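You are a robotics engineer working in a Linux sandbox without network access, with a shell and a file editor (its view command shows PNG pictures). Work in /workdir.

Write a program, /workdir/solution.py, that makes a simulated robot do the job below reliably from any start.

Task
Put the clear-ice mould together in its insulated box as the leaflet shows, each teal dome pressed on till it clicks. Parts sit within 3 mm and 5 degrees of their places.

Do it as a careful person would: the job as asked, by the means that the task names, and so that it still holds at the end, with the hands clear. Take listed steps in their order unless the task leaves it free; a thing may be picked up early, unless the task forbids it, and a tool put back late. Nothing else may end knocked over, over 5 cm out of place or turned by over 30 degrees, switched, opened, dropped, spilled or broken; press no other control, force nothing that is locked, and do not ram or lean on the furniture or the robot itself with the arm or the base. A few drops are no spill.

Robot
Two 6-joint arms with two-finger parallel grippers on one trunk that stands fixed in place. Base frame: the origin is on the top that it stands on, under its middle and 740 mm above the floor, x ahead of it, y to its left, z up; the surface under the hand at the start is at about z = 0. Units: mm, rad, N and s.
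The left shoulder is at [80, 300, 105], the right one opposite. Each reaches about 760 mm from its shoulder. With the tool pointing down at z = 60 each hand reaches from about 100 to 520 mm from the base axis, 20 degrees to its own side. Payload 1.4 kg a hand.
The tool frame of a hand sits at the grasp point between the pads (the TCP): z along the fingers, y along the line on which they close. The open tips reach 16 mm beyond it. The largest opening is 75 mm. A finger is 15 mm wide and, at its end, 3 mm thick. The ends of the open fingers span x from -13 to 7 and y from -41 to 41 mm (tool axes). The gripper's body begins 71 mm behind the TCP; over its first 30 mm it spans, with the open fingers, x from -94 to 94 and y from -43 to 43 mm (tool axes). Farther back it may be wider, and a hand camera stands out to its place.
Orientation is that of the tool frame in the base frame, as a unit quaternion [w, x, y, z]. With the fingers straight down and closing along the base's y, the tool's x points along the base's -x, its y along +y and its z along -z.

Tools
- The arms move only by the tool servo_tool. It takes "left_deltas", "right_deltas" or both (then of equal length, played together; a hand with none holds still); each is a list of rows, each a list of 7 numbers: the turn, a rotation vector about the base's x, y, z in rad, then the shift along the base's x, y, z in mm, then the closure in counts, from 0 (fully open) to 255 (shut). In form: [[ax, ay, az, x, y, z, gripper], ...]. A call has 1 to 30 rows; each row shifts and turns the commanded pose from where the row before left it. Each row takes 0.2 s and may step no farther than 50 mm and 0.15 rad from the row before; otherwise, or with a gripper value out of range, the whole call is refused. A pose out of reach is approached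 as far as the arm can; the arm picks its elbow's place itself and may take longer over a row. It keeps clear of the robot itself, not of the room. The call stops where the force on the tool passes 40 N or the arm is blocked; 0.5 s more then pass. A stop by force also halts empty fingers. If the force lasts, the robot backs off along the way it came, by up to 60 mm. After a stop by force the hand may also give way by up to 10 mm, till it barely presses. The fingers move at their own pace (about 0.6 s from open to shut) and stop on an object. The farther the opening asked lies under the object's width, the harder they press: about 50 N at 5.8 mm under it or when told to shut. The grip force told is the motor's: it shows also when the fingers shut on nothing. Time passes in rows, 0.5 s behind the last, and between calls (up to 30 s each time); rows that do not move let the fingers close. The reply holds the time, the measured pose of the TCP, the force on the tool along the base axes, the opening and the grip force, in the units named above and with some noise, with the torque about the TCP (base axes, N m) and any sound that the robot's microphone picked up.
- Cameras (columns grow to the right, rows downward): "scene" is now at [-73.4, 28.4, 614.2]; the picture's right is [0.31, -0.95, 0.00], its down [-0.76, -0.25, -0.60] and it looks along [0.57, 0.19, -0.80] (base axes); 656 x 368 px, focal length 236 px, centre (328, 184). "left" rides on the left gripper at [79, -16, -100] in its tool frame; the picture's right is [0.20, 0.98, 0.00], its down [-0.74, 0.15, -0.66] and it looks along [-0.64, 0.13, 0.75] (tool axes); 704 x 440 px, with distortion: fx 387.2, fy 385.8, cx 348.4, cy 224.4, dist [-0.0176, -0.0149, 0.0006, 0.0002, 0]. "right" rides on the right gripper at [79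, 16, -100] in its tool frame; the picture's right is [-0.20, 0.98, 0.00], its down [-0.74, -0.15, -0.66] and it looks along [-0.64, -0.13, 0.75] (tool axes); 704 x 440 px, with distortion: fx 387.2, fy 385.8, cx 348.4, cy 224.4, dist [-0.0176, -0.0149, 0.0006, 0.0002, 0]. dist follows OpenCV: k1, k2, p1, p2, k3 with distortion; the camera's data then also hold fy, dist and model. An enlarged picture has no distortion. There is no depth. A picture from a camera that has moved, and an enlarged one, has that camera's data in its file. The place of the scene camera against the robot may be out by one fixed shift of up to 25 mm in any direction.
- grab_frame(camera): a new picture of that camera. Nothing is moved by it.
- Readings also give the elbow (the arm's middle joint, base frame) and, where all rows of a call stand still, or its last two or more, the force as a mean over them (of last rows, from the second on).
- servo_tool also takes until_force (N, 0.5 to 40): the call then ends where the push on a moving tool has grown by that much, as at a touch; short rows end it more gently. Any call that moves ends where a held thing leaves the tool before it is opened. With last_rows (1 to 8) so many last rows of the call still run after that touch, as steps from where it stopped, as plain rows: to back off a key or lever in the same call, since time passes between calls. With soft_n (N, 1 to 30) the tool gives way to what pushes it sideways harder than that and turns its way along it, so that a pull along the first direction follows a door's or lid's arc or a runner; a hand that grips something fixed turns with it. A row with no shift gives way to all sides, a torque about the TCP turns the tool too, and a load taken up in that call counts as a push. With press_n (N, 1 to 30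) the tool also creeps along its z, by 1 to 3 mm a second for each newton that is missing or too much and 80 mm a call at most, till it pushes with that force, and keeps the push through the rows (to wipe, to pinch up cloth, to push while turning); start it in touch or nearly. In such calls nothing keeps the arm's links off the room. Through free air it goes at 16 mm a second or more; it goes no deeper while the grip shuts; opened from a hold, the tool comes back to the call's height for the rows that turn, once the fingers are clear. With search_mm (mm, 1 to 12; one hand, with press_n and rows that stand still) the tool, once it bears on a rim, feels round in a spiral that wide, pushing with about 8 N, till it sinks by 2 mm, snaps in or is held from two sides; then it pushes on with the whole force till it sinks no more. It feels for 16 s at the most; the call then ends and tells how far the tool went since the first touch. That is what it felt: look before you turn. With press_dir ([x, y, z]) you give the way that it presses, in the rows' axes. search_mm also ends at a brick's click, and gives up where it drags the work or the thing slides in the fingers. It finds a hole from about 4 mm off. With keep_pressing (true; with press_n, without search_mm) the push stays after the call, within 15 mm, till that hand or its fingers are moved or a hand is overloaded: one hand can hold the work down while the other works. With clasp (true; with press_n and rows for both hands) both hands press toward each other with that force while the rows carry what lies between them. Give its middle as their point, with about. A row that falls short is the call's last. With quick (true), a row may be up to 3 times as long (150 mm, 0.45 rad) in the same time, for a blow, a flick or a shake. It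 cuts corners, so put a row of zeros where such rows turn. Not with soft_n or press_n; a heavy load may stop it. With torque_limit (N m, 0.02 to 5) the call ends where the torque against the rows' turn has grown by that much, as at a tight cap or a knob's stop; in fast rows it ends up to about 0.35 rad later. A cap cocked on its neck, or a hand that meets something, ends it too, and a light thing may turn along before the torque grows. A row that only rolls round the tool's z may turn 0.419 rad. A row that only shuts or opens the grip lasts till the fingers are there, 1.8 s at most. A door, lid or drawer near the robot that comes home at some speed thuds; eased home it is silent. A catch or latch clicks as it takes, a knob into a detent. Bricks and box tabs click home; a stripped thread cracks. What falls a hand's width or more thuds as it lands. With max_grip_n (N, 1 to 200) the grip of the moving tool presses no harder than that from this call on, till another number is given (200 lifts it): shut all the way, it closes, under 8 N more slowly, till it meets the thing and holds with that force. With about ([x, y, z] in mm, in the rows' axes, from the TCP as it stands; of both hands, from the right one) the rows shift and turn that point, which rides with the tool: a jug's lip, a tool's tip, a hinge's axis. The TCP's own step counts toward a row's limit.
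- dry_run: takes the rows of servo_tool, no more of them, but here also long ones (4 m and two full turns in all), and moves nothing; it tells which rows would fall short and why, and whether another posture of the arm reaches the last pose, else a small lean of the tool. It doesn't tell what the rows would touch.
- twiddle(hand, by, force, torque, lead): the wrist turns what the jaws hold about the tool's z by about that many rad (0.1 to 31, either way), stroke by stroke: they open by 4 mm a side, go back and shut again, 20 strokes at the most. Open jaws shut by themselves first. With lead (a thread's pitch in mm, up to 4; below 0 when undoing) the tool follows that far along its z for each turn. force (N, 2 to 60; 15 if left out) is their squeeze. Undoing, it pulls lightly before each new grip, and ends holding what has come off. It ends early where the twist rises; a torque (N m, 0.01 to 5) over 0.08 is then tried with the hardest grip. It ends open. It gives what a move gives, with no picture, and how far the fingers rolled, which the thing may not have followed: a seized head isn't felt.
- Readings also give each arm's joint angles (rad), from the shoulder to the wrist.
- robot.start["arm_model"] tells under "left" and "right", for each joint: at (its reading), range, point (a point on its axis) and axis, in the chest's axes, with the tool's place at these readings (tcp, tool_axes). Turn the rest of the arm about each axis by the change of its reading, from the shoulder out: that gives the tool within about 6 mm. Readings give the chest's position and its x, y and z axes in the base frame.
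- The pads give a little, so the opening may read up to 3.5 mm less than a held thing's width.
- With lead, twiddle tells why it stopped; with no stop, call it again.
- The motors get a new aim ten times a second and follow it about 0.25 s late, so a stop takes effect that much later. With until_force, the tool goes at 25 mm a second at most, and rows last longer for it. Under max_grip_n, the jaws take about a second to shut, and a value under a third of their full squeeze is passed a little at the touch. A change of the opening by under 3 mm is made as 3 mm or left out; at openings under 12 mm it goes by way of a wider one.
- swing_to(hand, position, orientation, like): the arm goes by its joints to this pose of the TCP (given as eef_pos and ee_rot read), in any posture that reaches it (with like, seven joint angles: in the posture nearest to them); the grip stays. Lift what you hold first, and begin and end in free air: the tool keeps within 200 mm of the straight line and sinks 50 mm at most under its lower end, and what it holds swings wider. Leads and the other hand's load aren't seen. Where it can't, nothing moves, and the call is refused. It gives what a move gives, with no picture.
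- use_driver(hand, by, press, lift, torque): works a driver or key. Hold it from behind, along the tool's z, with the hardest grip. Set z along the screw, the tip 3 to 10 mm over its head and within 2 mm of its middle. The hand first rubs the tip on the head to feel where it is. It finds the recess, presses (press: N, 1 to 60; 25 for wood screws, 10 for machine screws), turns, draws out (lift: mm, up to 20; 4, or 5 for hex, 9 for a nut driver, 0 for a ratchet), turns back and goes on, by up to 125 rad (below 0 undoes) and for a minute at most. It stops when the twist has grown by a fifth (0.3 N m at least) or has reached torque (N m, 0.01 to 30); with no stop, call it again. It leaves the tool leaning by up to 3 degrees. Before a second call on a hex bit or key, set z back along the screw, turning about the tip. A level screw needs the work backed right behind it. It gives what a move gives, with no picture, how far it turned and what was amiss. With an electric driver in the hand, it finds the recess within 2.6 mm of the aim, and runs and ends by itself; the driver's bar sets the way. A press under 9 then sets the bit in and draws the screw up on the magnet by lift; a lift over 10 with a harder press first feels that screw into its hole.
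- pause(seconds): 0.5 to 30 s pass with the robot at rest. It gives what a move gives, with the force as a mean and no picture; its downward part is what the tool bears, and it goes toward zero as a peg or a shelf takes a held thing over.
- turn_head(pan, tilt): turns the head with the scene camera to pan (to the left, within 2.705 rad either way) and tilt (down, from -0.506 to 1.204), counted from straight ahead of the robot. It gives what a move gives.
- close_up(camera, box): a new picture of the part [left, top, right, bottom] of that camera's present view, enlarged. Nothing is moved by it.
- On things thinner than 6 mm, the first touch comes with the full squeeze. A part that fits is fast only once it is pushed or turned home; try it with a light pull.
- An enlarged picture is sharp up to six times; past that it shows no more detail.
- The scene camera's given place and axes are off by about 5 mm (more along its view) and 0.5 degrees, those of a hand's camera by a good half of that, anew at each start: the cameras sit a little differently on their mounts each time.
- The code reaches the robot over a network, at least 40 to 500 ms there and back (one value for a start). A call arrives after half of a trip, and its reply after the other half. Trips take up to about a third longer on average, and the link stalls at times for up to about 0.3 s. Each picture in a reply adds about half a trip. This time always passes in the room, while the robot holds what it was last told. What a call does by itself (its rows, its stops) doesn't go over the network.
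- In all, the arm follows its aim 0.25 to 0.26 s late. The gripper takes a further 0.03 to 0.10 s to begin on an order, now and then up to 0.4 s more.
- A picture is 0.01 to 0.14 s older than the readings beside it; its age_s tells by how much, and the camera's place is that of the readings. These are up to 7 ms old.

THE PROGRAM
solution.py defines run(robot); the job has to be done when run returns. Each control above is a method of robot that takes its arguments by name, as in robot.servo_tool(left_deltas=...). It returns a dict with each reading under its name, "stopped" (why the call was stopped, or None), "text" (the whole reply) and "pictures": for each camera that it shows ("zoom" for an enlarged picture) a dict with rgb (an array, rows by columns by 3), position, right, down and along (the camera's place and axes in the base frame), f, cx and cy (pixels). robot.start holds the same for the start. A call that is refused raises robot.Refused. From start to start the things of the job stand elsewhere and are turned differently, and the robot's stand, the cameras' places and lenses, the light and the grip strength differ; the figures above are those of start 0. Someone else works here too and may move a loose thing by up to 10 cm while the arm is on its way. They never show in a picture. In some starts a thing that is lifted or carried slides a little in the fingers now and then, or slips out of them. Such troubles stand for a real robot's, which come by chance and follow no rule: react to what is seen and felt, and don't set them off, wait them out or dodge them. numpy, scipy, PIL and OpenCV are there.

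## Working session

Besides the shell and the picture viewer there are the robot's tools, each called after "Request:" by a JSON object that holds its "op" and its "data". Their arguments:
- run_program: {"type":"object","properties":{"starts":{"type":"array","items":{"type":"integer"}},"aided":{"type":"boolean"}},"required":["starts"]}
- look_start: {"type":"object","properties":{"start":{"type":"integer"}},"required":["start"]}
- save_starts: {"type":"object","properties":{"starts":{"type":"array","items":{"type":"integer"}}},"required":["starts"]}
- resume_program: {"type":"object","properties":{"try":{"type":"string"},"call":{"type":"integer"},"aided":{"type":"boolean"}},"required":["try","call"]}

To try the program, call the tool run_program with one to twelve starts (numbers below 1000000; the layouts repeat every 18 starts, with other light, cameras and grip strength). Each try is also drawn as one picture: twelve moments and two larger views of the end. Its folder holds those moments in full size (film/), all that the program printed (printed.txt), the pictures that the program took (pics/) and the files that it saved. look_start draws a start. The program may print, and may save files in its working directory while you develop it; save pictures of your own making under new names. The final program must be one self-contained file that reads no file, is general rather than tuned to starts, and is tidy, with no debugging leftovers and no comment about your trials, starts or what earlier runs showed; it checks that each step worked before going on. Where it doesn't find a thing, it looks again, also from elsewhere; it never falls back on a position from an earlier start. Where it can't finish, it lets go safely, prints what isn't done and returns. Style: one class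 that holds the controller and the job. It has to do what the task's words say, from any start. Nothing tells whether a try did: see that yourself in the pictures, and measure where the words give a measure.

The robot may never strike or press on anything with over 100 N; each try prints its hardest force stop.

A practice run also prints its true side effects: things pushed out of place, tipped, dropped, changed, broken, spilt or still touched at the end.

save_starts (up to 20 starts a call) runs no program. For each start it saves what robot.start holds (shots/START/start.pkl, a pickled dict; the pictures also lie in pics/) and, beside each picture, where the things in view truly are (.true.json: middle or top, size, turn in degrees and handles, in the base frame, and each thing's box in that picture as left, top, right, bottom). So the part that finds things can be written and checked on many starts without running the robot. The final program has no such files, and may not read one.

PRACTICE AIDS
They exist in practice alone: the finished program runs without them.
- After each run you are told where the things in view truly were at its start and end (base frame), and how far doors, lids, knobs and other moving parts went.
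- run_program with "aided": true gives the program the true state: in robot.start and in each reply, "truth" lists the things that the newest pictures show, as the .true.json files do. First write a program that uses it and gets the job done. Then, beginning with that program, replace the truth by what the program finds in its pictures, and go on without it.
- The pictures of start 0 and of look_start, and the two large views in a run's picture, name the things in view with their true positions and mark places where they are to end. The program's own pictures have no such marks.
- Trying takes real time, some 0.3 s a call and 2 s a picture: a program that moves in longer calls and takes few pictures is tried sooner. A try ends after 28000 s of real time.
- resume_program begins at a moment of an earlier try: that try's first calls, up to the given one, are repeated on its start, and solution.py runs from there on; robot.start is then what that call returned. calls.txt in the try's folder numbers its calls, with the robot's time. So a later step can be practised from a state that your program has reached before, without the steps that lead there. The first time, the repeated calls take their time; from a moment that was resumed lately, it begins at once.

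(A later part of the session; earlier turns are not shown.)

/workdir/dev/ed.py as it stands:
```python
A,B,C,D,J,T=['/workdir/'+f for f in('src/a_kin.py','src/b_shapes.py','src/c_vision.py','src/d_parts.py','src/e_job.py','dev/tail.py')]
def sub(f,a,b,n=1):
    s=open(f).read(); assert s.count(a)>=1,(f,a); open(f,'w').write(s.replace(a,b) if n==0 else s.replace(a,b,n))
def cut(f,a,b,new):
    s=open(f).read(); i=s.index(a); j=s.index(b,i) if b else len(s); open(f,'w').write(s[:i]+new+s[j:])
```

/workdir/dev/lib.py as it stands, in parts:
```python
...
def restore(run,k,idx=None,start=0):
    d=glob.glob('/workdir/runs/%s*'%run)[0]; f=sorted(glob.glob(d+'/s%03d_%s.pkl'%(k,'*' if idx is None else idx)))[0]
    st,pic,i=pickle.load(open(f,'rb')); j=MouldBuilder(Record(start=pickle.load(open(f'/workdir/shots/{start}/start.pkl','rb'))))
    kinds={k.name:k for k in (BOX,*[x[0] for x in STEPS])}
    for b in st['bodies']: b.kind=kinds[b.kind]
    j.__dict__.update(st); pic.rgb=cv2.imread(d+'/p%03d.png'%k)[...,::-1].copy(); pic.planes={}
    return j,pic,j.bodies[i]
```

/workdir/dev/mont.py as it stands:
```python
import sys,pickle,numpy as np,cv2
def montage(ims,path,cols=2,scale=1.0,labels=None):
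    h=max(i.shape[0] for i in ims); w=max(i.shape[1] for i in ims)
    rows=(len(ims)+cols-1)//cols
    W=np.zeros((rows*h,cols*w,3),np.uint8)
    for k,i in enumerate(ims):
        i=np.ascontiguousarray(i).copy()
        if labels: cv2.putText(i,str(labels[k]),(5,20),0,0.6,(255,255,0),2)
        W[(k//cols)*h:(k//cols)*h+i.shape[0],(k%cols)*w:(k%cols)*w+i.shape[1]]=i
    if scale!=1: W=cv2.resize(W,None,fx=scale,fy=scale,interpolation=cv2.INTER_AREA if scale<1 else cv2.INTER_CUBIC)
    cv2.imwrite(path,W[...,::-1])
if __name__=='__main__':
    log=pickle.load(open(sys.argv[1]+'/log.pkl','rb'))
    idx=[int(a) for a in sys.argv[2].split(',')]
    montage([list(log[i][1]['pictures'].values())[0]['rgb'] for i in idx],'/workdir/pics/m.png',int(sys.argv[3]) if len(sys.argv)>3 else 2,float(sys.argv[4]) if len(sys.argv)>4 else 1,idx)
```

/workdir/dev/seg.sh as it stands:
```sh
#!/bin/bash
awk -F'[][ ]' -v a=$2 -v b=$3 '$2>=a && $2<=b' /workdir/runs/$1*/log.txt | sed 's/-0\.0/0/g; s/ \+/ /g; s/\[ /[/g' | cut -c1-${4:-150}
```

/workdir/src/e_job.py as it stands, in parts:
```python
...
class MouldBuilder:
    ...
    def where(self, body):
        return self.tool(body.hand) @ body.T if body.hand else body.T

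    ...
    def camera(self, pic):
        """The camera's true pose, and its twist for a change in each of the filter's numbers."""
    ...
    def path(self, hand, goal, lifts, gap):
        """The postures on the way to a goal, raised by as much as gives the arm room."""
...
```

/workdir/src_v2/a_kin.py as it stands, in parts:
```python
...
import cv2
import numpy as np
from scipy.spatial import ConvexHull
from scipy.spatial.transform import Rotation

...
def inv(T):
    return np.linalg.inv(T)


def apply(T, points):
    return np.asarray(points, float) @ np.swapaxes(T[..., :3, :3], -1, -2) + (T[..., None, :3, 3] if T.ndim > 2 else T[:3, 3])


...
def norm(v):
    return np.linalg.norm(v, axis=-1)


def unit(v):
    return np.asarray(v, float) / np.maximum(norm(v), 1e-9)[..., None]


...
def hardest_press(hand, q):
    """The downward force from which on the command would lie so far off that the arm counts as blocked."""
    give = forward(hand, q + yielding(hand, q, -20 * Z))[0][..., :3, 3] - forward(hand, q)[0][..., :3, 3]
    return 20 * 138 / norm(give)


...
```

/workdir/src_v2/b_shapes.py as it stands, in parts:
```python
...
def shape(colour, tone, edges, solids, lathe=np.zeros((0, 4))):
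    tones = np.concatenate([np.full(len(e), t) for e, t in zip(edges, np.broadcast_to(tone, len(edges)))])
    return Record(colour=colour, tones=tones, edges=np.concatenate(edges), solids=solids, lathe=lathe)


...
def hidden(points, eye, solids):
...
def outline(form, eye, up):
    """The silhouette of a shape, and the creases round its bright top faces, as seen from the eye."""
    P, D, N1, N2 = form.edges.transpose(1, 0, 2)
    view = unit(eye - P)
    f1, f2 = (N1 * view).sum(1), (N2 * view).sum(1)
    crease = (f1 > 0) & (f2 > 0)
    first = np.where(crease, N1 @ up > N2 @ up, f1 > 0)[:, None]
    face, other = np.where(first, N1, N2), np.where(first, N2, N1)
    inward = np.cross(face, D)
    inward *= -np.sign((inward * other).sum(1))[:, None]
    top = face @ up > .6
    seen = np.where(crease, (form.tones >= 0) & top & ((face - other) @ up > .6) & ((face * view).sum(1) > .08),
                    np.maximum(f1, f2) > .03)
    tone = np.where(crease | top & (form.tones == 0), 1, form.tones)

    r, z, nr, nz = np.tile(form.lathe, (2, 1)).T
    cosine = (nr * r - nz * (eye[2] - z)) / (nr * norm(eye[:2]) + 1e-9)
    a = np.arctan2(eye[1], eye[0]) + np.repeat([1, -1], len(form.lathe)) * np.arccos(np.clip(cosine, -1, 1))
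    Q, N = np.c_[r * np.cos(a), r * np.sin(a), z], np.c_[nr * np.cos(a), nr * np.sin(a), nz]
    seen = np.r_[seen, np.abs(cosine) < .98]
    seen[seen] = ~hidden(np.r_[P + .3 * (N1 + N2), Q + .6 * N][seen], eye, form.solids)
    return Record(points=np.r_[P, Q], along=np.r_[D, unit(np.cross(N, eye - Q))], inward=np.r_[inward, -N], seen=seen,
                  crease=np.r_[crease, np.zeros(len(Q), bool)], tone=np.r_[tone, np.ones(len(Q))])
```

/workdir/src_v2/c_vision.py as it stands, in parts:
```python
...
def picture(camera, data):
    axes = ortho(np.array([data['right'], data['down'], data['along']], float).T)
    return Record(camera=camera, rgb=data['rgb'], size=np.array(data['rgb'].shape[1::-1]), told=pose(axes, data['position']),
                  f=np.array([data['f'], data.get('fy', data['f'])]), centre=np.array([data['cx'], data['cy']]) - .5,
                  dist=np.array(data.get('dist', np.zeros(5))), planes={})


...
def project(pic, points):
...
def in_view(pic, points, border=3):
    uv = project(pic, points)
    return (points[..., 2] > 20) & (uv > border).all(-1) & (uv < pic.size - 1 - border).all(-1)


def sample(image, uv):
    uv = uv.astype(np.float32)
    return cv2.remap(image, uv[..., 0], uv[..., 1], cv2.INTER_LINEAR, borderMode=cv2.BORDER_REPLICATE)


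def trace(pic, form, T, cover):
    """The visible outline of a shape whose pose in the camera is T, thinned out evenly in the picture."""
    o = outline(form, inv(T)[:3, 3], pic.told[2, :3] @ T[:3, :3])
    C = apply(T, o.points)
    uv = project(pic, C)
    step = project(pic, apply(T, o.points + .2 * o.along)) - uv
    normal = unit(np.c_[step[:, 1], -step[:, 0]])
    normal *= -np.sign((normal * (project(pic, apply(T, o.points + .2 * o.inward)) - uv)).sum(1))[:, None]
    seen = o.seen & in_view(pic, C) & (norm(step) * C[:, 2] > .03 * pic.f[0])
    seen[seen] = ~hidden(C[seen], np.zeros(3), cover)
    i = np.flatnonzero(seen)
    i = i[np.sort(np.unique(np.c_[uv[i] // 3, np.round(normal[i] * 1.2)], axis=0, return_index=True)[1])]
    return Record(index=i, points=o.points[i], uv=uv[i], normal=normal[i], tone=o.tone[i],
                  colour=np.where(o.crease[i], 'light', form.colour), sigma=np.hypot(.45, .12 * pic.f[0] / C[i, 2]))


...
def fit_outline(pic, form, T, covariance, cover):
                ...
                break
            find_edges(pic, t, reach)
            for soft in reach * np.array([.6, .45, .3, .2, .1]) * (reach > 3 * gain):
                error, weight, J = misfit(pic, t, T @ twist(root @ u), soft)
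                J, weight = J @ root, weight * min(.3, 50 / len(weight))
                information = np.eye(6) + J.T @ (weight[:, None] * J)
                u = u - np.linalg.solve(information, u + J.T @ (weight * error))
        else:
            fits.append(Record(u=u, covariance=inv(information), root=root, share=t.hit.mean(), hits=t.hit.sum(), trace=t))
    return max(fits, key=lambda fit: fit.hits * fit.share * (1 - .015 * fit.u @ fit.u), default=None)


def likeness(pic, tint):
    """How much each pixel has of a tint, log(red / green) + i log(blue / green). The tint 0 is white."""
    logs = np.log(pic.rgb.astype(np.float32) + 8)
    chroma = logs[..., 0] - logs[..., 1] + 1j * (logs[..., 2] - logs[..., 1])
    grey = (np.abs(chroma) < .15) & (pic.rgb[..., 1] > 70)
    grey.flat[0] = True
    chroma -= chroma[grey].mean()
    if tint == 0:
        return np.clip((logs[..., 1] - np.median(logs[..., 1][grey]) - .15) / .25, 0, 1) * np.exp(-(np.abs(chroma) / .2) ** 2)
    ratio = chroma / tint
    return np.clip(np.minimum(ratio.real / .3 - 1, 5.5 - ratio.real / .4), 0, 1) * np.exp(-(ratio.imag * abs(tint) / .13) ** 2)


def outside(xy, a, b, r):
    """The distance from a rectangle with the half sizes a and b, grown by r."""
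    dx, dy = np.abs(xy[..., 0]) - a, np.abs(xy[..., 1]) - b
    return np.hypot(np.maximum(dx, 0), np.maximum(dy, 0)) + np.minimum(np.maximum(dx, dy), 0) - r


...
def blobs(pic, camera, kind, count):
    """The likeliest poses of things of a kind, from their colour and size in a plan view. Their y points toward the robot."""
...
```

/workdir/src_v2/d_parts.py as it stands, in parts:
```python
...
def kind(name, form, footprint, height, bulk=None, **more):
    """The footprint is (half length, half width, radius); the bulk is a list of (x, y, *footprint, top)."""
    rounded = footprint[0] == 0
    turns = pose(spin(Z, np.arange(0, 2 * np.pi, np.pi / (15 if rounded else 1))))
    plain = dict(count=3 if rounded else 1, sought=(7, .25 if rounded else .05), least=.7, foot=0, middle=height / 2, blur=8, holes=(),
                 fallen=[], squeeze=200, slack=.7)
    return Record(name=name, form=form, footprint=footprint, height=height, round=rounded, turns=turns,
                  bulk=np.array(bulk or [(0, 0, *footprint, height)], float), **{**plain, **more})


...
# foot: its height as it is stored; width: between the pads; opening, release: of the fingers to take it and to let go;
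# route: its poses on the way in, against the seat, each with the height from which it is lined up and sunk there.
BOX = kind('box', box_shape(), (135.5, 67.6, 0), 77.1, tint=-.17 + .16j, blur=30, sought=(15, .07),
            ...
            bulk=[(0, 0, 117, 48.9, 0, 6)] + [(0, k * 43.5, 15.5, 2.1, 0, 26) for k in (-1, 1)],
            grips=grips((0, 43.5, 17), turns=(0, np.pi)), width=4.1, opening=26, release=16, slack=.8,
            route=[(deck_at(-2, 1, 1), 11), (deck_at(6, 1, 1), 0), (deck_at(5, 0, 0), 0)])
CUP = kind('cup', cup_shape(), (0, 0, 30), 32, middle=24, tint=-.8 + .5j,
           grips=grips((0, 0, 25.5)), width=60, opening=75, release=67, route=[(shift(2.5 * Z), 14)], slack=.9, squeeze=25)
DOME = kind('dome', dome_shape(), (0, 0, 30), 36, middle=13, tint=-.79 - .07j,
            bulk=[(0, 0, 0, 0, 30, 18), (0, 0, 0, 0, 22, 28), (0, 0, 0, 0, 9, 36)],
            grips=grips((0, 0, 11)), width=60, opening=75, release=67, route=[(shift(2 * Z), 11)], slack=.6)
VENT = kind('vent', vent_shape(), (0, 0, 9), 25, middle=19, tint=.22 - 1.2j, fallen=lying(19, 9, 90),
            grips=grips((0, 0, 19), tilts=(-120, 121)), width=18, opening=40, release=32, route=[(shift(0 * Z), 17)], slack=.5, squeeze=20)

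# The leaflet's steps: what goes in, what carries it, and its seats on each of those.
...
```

View /workdir/pics/m.png

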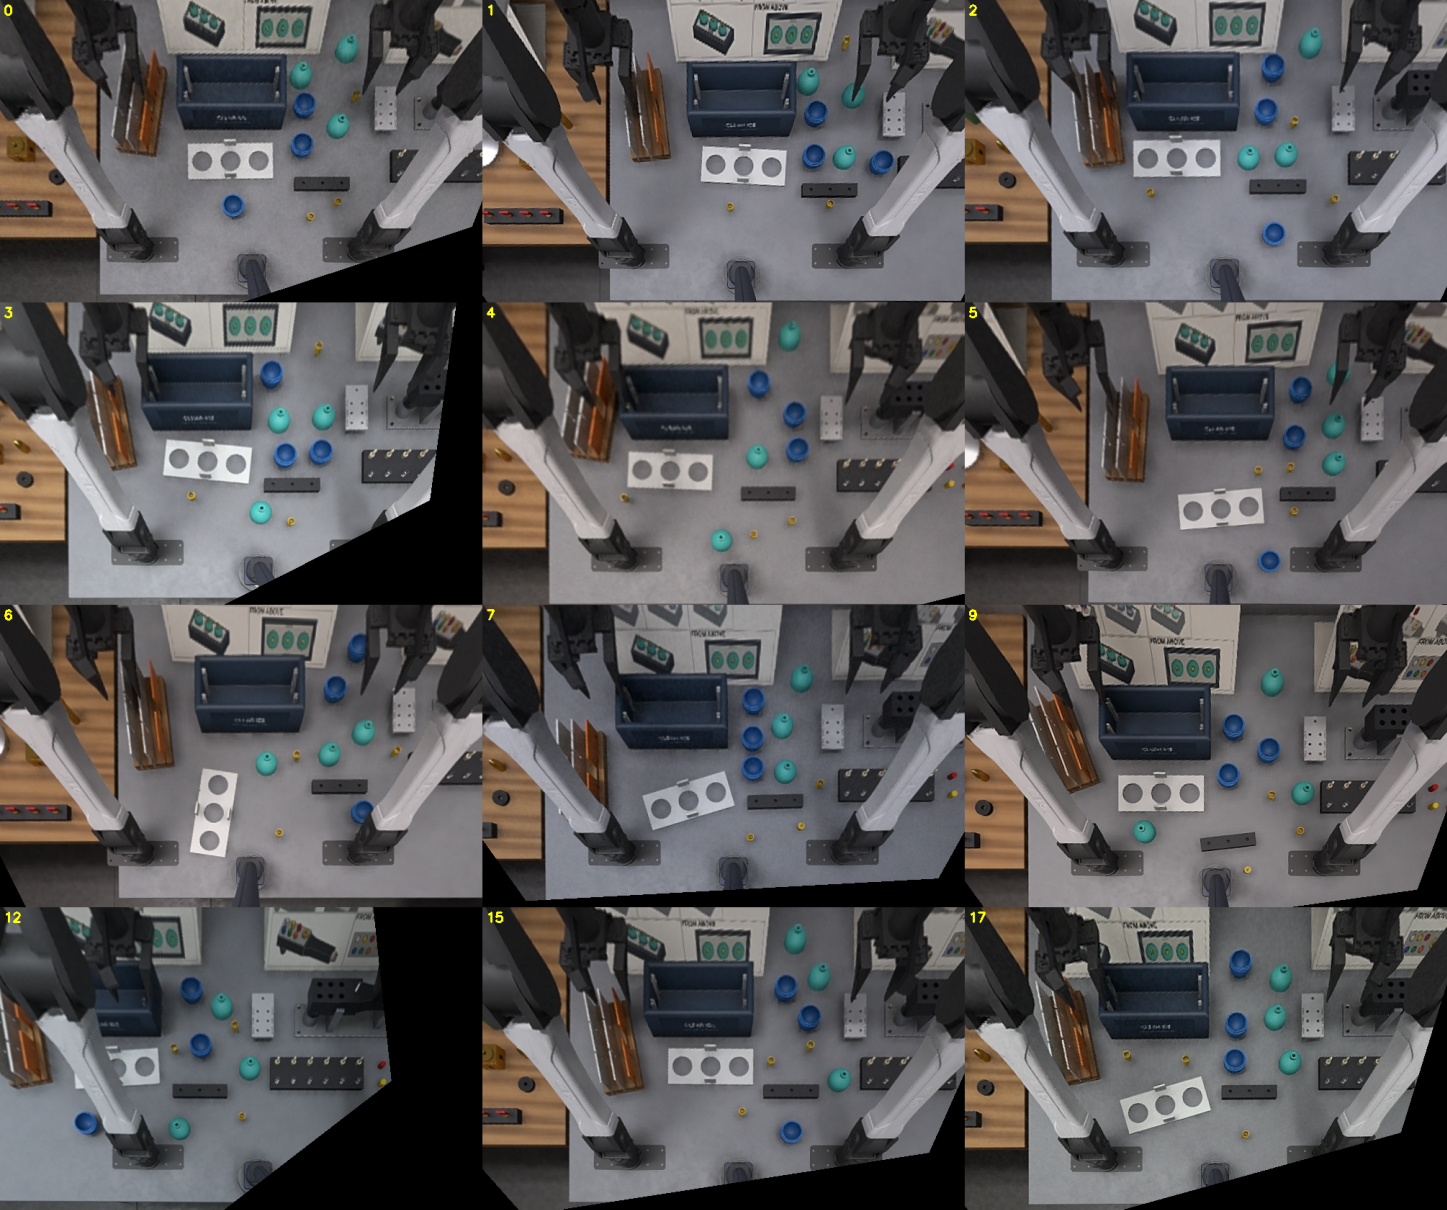

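```bash
cd /workdir; dev/seg.sh 013_start9 0 91 150 | sed 's/ d \[[^]]*\]//; s/ eq \[[^]]*\]//' | grep "move\|vent.*OK\|!!" | grep -v "trial OK share 0.[4-6]" | head -60; grep -o "spring[^;]*" runs/013_start9/printed.txt | head -3
```

```text
[2 5] move l 13 z 196.3 e [-1. -0.9 -0. ] F [1 1 2] gap 75.0 
[4 9] move r 13 z 197.2 e [-0.3 -0. 0.9] F [1 -1 2] gap 75.0 
[7 17] move r 22 z 210.5 e [-1.6 1.2 0.9] F [-1 -2 -1] gap 75.0 
[9 20] move r 4 z 210.3 e [-0.8 0.4 0.8] F [-2 -2 -1] gap 75.0 
[11 25] move r 22 z 195.2 e [-0.7 0. 1.1] F [1 -1 1] gap 75.0 
[12 30] move l 21 z 210.3 e [-0.5 1.1 0.8] F [0 0 2] gap 75.0 
[14 35] move l 11 z 209.8 e [-0.5 0.5 0.4] F [0 2 -1] gap 75.0 
[16 40] move l 20 z 192.7 e [-0.6 -0.2 -0.1] F [2 0 1] gap 75.0 
[29 40] o019 scene vent trial OK share 0.96 hits 72 u2 0.1 [1.7 1. -0. ] (228.0 -148.0 0.0|0.0 0.0 0.0)
[29 40] o019 scene vent trial OK share 0.96 hits 73 u2 0.0 [0.2 -0. -0. ] (229.6 -147.0 0|0.0 0.0 0.0)
[29 40] o019 scene vent OK share 0.96 hits 73 u2 0.0 [0.2 -0. -0. ] (229.7 -147.0 0|0.0 0.0 0.0)
[30 40] o020 scene vent trial OK share 0.93 hits 71 u2 0.1 [1.8 -0.5 -0. ] (132.0 -223.0 0.0|0.0 0.0 0.0)
[30 40] o020 scene vent trial OK share 0.93 hits 71 u2 0.0 [0.2 -0.1 -0. ] (133.6 -223.5 0|0 0 0.0)
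[30 40] o020 scene vent OK share 0.93 hits 71 u2 0.0 [0.2 -0.1 -0. ] (133.8 -223.5 0|0 0 0.0)
[36 60] move l 12 z 167.5 e [-0.2 -0.8 -0. ] F [-3 0 -2] gap 75.0 
[37 63] move r 12 z 174.6 e [-0.7 0.9 1.6] F [-3 0 -2] gap 75.0 
[39 63] o026 scene vent trial OK share 0.71 hits 17 u2 0.2 [3.5 -0.2 0. ] (198.0 -583.0 0.0|0.0 0.0 0.0)
[39 63] o026 scene vent trial OK share 0.71 hits 17 u2 0.0 [0.7 -0.1 0. ] (200.7 -583.1 0.0|0 0 0.0)
[44 76] move l 19 z 163.5 e [-0.5 2.2 -3.3] F [0 2 1] gap 75.0 
[45 80] move r 19 z 172.9 e [-1.5 -1.1 0.3] F [0 1 1] gap 75.0 
[52 92] move r 11 z 195.5 e [1.3 1.6 1.5] F [0 -1 1] gap 75.0 
[53 97] move l 21 z 181.1 e [-1.4 0.2 0.1] F [1 1 2] gap 75.0 
[61 110] move l 17 z 192.8 e [-2.8 -1.8 -0.2] F [-1 0 0] gap 75.0 
[62 116] move r 23 z 181.8 e [0.4 -0.3 0.8] F [0 0 1] gap 75.0 
[66 123] move r 23 z 194.3 e [0.2 0.2 0.2] F [0 0 1] gap 75.0 
[67 126] move l 12 z 182.6 e [0.9 -0.1 1.6] F [1 1 1] gap 75.0 
[75 140] move l 11 z 180.4 e [-0.1 -1.7 -0.6] F [-1 -1 0] gap 75.0 
[83 153] move l 8 z 194.1 e [-0.2 0.3 1.1] F [1 1 1] gap 75.0 
[84 158] move r 18 z 181.2 e [-2.6 3.1 0.2] F [-2 -1 -2] gap 75.0 
[88 165] move r 11 z 183.2 e [-0.7 -0.2 2. ] F [1 0 1] gap 75.0 
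```

```bash
cd /workdir; dev/seg.sh 013_start9 28 34 150 | sed 's/ d \[[^]]*\]//; s/ eq \[[^]]*\]//' | grep "vent" | grep -v "FAIL" | head; grep " move " runs/013_start9/log.txt | sed 's/ \+/ /g' | awk '{f=$0; sub(/.*F \[/,"",f); sub(/\].*/,"",f); split(f,a," "); if ((a[1]^2+a[2]^2+a[3]^2)>36 && $0 !~ /push/) print}' | cut -c1-140 | head -20; cd dev; cat > r3.py <<'E'
from lib import *
j,pic,b=restore('013_start9',19)
import json
fs=sorted(glob.glob('/workdir/runs/013_start9/pics/*scene*.png')); print(fs[:4])
f=fs[2]; d=json.load(open(f[:-4]+'.json')); d['rgb']=cv2.imread(f)[...,::-1].copy(); pic=picture('scene',d)
print([T[:2,3].round() for T in blobs(pic,j.camera(pic)[0],VENT,12)])
L=likeness(pic,VENT.tint); uv=project(pic,apply(inv(j.camera(pic)[0]),[(40,-86,19.)]))[0].astype(int); print(uv)
print(L[uv[1]-4:uv[1]+5,uv[0]-4:uv[0]+5].round(1)); print(pic.rgb[uv[1],uv[0]-4:uv[0]+5].tolist())
cv2.imwrite('/workdir/pics/m.png',cv2.resize(pic.rgb[...,::-1],None,fx=1.5,fy=1.5))
E
python3 r3.py
```

```text
[29 40] o019 scene vent trial OK share 0.96 hits 72 u2 0.1 [1.7 1. -0. ] (228.0 -148.0 0.0|0.0 0.0 0.0)
[29 40] o019 scene vent trial OK share 0.96 hits 73 u2 0.0 [0.2 -0. -0. ] (229.6 -147.0 0|0.0 0.0 0.0)
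[29 40] o019 scene vent OK share 0.96 hits 73 u2 0.0 [0.2 -0. -0. ] (229.7 -147.0 0|0.0 0.0 0.0)
[30 40] o020 scene vent trial OK share 0.93 hits 71 u2 0.1 [1.8 -0.5 -0. ] (132.0 -223.0 0.0|0.0 0.0 0.0)
[30 40] o020 scene vent trial OK share 0.93 hits 71 u2 0.0 [0.2 -0.1 -0. ] (133.6 -223.5 0|0 0 0.0)
[30 40] o020 scene vent OK share 0.93 hits 71 u2 0.0 [0.2 -0.1 -0. ] (133.8 -223.5 0|0 0 0.0)
[31 40] o021 scene vent trial OK share 0.65 hits 43 u2 0.0 [-0.9 -0.5 -0.1] (30.0 -82.0 0.0|0.0 0.0 0.0)
['/workdir/runs/013_start9/pics/000_scene.png', '/workdir/runs/013_start9/pics/006_scene.png', '/workdir/runs/013_start9/pics/022_scene.png', '/workdir/runs/013_start9/pics/046_scene.png']
[array([ 228., -148.]), array([ 132., -223.]), array([ 30., -82.]), array([411., 692.]), array([ 624., -367.]), array([ 588., -553.]), array([ 732., -526.])]
[385 286]
[[0.  0.  0.  0.  0.  0.  0.  0.  0. ]
 [0.  0.  0.  0.  0.  0.  0.  0.  0. ]
 [0.  0.  0.  0.  0.  0.  0.  0.  0. ]
 [0.  0.  0.  0.  0.  0.  0.  0.  0. ]
 [0.  0.  0.  0.  0.  0.  0.  0.  0. ]
 [0.  0.  0.  0.  0.  0.  0.  0.  0. ]
 [0.  0.2 0.3 0.2 0.  0.  0.  0.  0. ]
 [0.5 1.  0.9 0.8 0.7 0.3 0.  0.  0. ]
 [1.  0.7 0.9 1.  1.  0.9 0.2 0.  0. ]]
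[[118, 112, 111], [117, 112, 107], [118, 111, 104], [120, 113, 106], [123, 118, 114], [123, 120, 119], [124, 120, 122], [124, 121, 123], [127, 123, 125]]
```

View /workdir/pics/m.png

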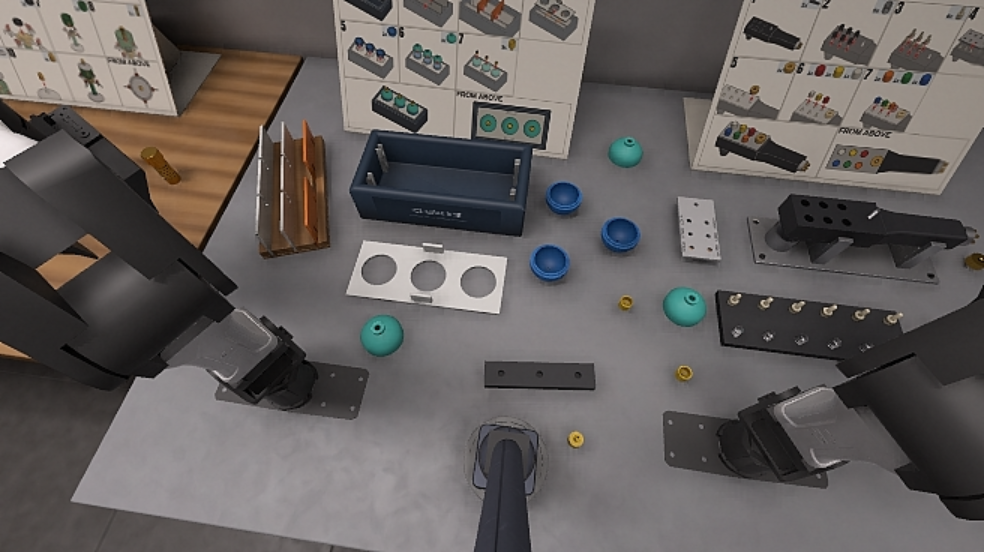

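```bash
cd /workdir/dev; cat > r4.py <<'E'
from lib import *
fs=sorted(glob.glob('/workdir/runs/013_start9/pics/*scene*.png')); ims=[];lab=[]
for f in fs:
    im=cv2.imread(f)[...,::-1]; ims.append(cv2.resize(im[170:270,440:640],None,fx=2,fy=2,interpolation=cv2.INTER_CUBIC)); lab.append(os.path.basename(f)[:3])
os.remove('/workdir/pics/m.png'); montage(ims,'/workdir/pics/m.png',4,.9,lab)
E
python3 r4.py; grep PLAN ../runs/013_start9/log.txt | tail -5 | cut -c1-150
```

```text
[329 490] PLAN dome right tilt 24 grip [ 0. -0. 11.] cost 3.0 (541.1 -152.8 -0.0|-0.0 -0.0 0.0) -> (400.6 74.3 87.5|-0.0 0.0 89.9)
[358 534] PLAN dome right tilt 36 grip [ 0.  0. 11.] cost 5.9 (241.3 -236.9 0.0|-0.1 -0.0 0.0) -> (400.6 152.8 87.6|-0.0 0.0 89.9)
[391 582] PLAN dome left tilt 30 grip [ 0.  0. 11.] cost 4.4 (136.0 198.0 -0.1|-0.0 0.0 180.0) -> (400.0 230.6 87.5|-0.0 0.0 89.9)
[506 763] PLAN vent right tilt 33 grip [ 0.  0. 19.] cost 4.9 (132.9 -222.9 -0.0|-0.0 -0.0 0.0) -> (400.5 74.2 113.3|-0.0 0.0 89.9)
[608 931] PLAN vent right tilt 42 grip [ 0.  0. 19.] cost 2.1 (228.8 -146.6 -0.0|0.0 0.0 0.0) -> (401.3 152.5 113.0|-0.0 0.0 89.9)
```

View /workdir/pics/m.png

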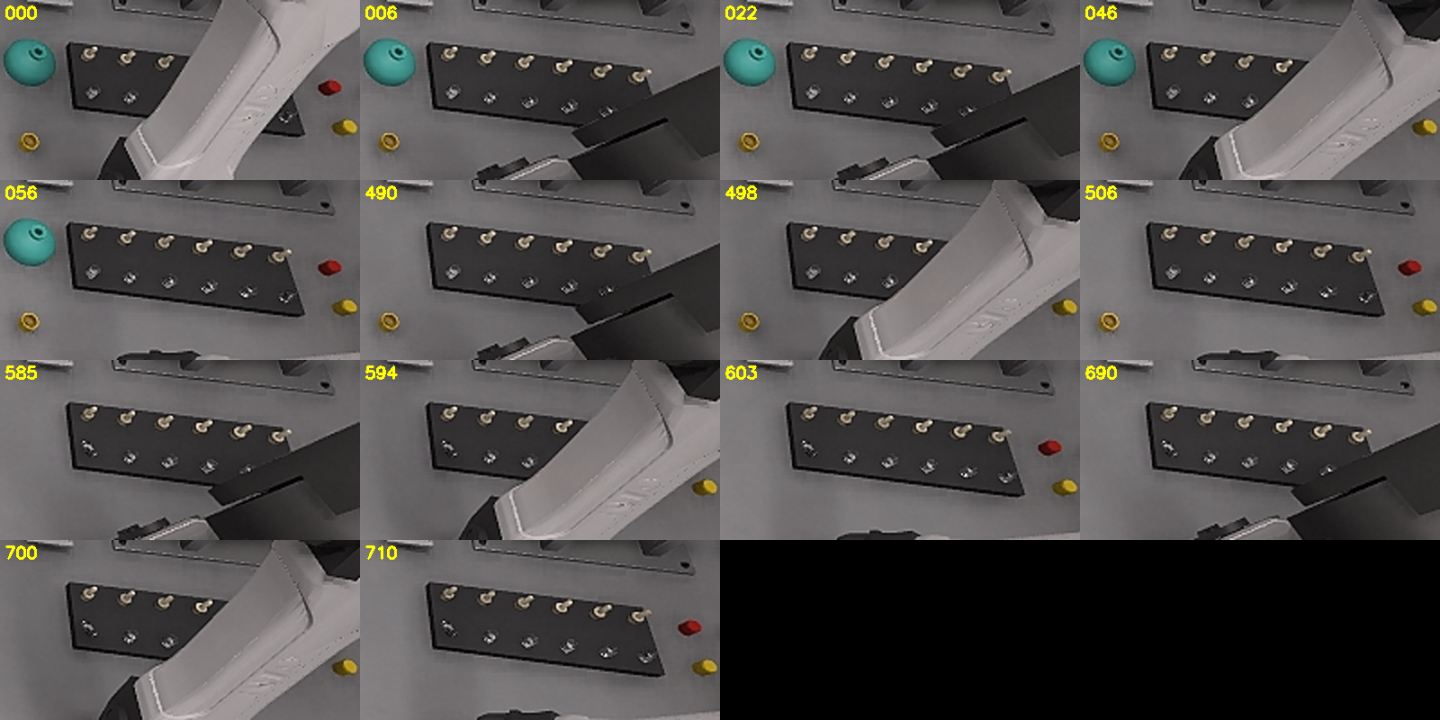

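```bash
cd /workdir/dev
python3 - <<'E'
from ed import *
# ---- outline: inner edges count less
sub(B,"""    seen[seen] = ~hidden(np.r_[P + .3 * (N1 + N2), Q + .6 * N][seen], eye, form.solids)
    return Record(points=np.r_[P, Q], along=np.r_[D, unit(np.cross(N, eye - Q))], inward=np.r_[inward, -N], seen=seen,
""","""    beside, inner = np.r_[P + .3 * (N1 + N2), Q + .6 * N], np.zeros(len(seen), bool)
    seen[seen] = ~hidden(beside[seen], eye, form.solids)
    if len(Q):
        inner[seen] = hidden(3 * beside[seen] - 2 * eye, eye, form.solids)
    return Record(points=np.r_[P, Q], along=np.r_[D, unit(np.cross(N, eye - Q))], inward=np.r_[inward, -N], seen=seen, inner=inner,
""")
sub(B,'''as seen from the eye."""''','''as seen from the eye.
    The inner edges of a round body, which lie in front of the body itself, are marked, as they are often faint."""''')
sub(C,"tone=o.tone[i],\n","tone=o.tone[i], weight=np.where(o.inner[i], .35, 1),\n")
sub(C,"share=t.hit.mean(), hits=t.hit.sum(), trace=t))","share=np.average(t.hit, weights=t.weight),\n                               hits=t.hit.sum(), trace=t))")
cut(C,"def likeness(","def outside(",'''def tints(pic):
    """Each pixel's log brightness and its tint, log(red / green) + i log(blue / green), both against the grey table's."""
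    logs = np.log(pic.rgb.astype(np.float32) + 8)
    chroma = logs[..., 0] - logs[..., 1] + 1j * (logs[..., 2] - logs[..., 1])
    grey = (np.abs(chroma) < .15) & (pic.rgb[..., 1] > 70)
    grey.flat[0] = True
    return logs[..., 1] - np.median(logs[..., 1][grey]), chroma - chroma[grey].mean()


def likeness(pic, tint):
    """How much each pixel has of a tint. The tint 0 is white."""
    light, chroma = tints(pic)
    if tint == 0:
        return np.clip((light - .15) / .25, 0, 1) * np.exp(-(np.abs(chroma) / .2) ** 2)
    ratio = chroma / tint
    return np.clip(np.minimum(ratio.real / .3 - 1, 5.5 - ratio.real / .4), 0, 1) * np.exp(-(ratio.imag * abs(tint) / .13) ** 2)


CELL = 10.
VOXELS = np.stack(np.meshgrid(np.arange(-100, 860, CELL), np.arange(-760, 860, CELL), np.arange(5, 150, CELL), indexing='ij'), -1)
UNSEEN, FILLED, EMPTY = range(3)


def carve(pic, camera, solids):
    """Tells of each voxel whether the picture shows bare table behind it, something else, or one of these solids before it."""
    light, chroma = tints(pic)
    other = cv2.dilate(np.float32((light < -.55) | (light > .3) | (np.abs(chroma) > .25)), np.ones((2, 2)))
    voxels = VOXELS.reshape(len(VOXELS), -1, 3)
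    points = apply(inv(camera), voxels)
    state = np.where(sample(other, project(pic, points)) > .4, FILLED, EMPTY) * in_view(pic, points)
    state[state == FILLED] = np.where(hidden(voxels[state == FILLED], camera[:3, 3], solids), UNSEEN, FILLED)
    return state.reshape(VOXELS.shape[:3])


def distance_field(state):
    """The distance from the things that stand in the filled voxels. From above a flat thing can't be told from a tall
    one that hides as much of the table, so they are taken to be about half as tall as they might be."""
    heights = np.cumprod(state == FILLED, 2).sum(2)
    heights = np.minimum(heights, .45 * ndimage.maximum_filter(heights, 9))
    solid = np.arange(30) + .5 < heights[..., None]
    solid[0, 0, 0] = True
    return CELL * (ndimage.distance_transform_edt(~solid) - ndimage.distance_transform_edt(solid) + solid - .5)


''')
sub(A,"import numpy as np\n","import numpy as np\nfrom scipy import ndimage\n")
sub(A,"return 20 * 138 / norm(give)","return 20 * 130 / norm(give)")
# ---- parts
sub(D,"fallen=[], squeeze=200, slack=.7)","fallen=[], squeeze=200, slack=.7, fall=4, play=(.008, .002, .003, .6, .5, .2))")
sub(D,"release=16, slack=.8,\n","release=16, slack=.8, play=(.004, .002, .004, .8, .8, .3),\n")
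sub(D,"slack=.9, squeeze=25)","slack=.9, squeeze=25,\n           fall=8, play=(.008, .008, .001, 1, 1, .3))")
sub(D,"slack=.6)","slack=.6,\n            play=(.004, .004, .001, .2, .2, .3))")
sub(D,"slack=.5, squeeze=20)","slack=.5,\n            squeeze=20, fall=6, play=(.03, .03, .001, .6, .6, .3))")
sub(D,"# route: its poses","# play: how far it may lie off its seat; fall: from how far above that it finds its own way in;\n# route: its poses")
E
sed -n '/^def outline/,/^# -----.*pictures/p' ../src/b_shapes.py | head -8
```

```text
def outline(form, eye, up):
    """The silhouette of a shape, and the creases round its bright top faces, as seen from the eye.
    The inner edges of a round body, which lie in front of the body itself, are marked, as they are often faint."""
    P, D, N1, N2 = form.edges.transpose(1, 0, 2)
    view = unit(eye - P)
    f1, f2 = (N1 * view).sum(1), (N2 * view).sum(1)
    crease = (f1 > 0) & (f2 > 0)
    first = np.where(crease, N1 @ up > N2 @ up, f1 > 0)[:, None]
```

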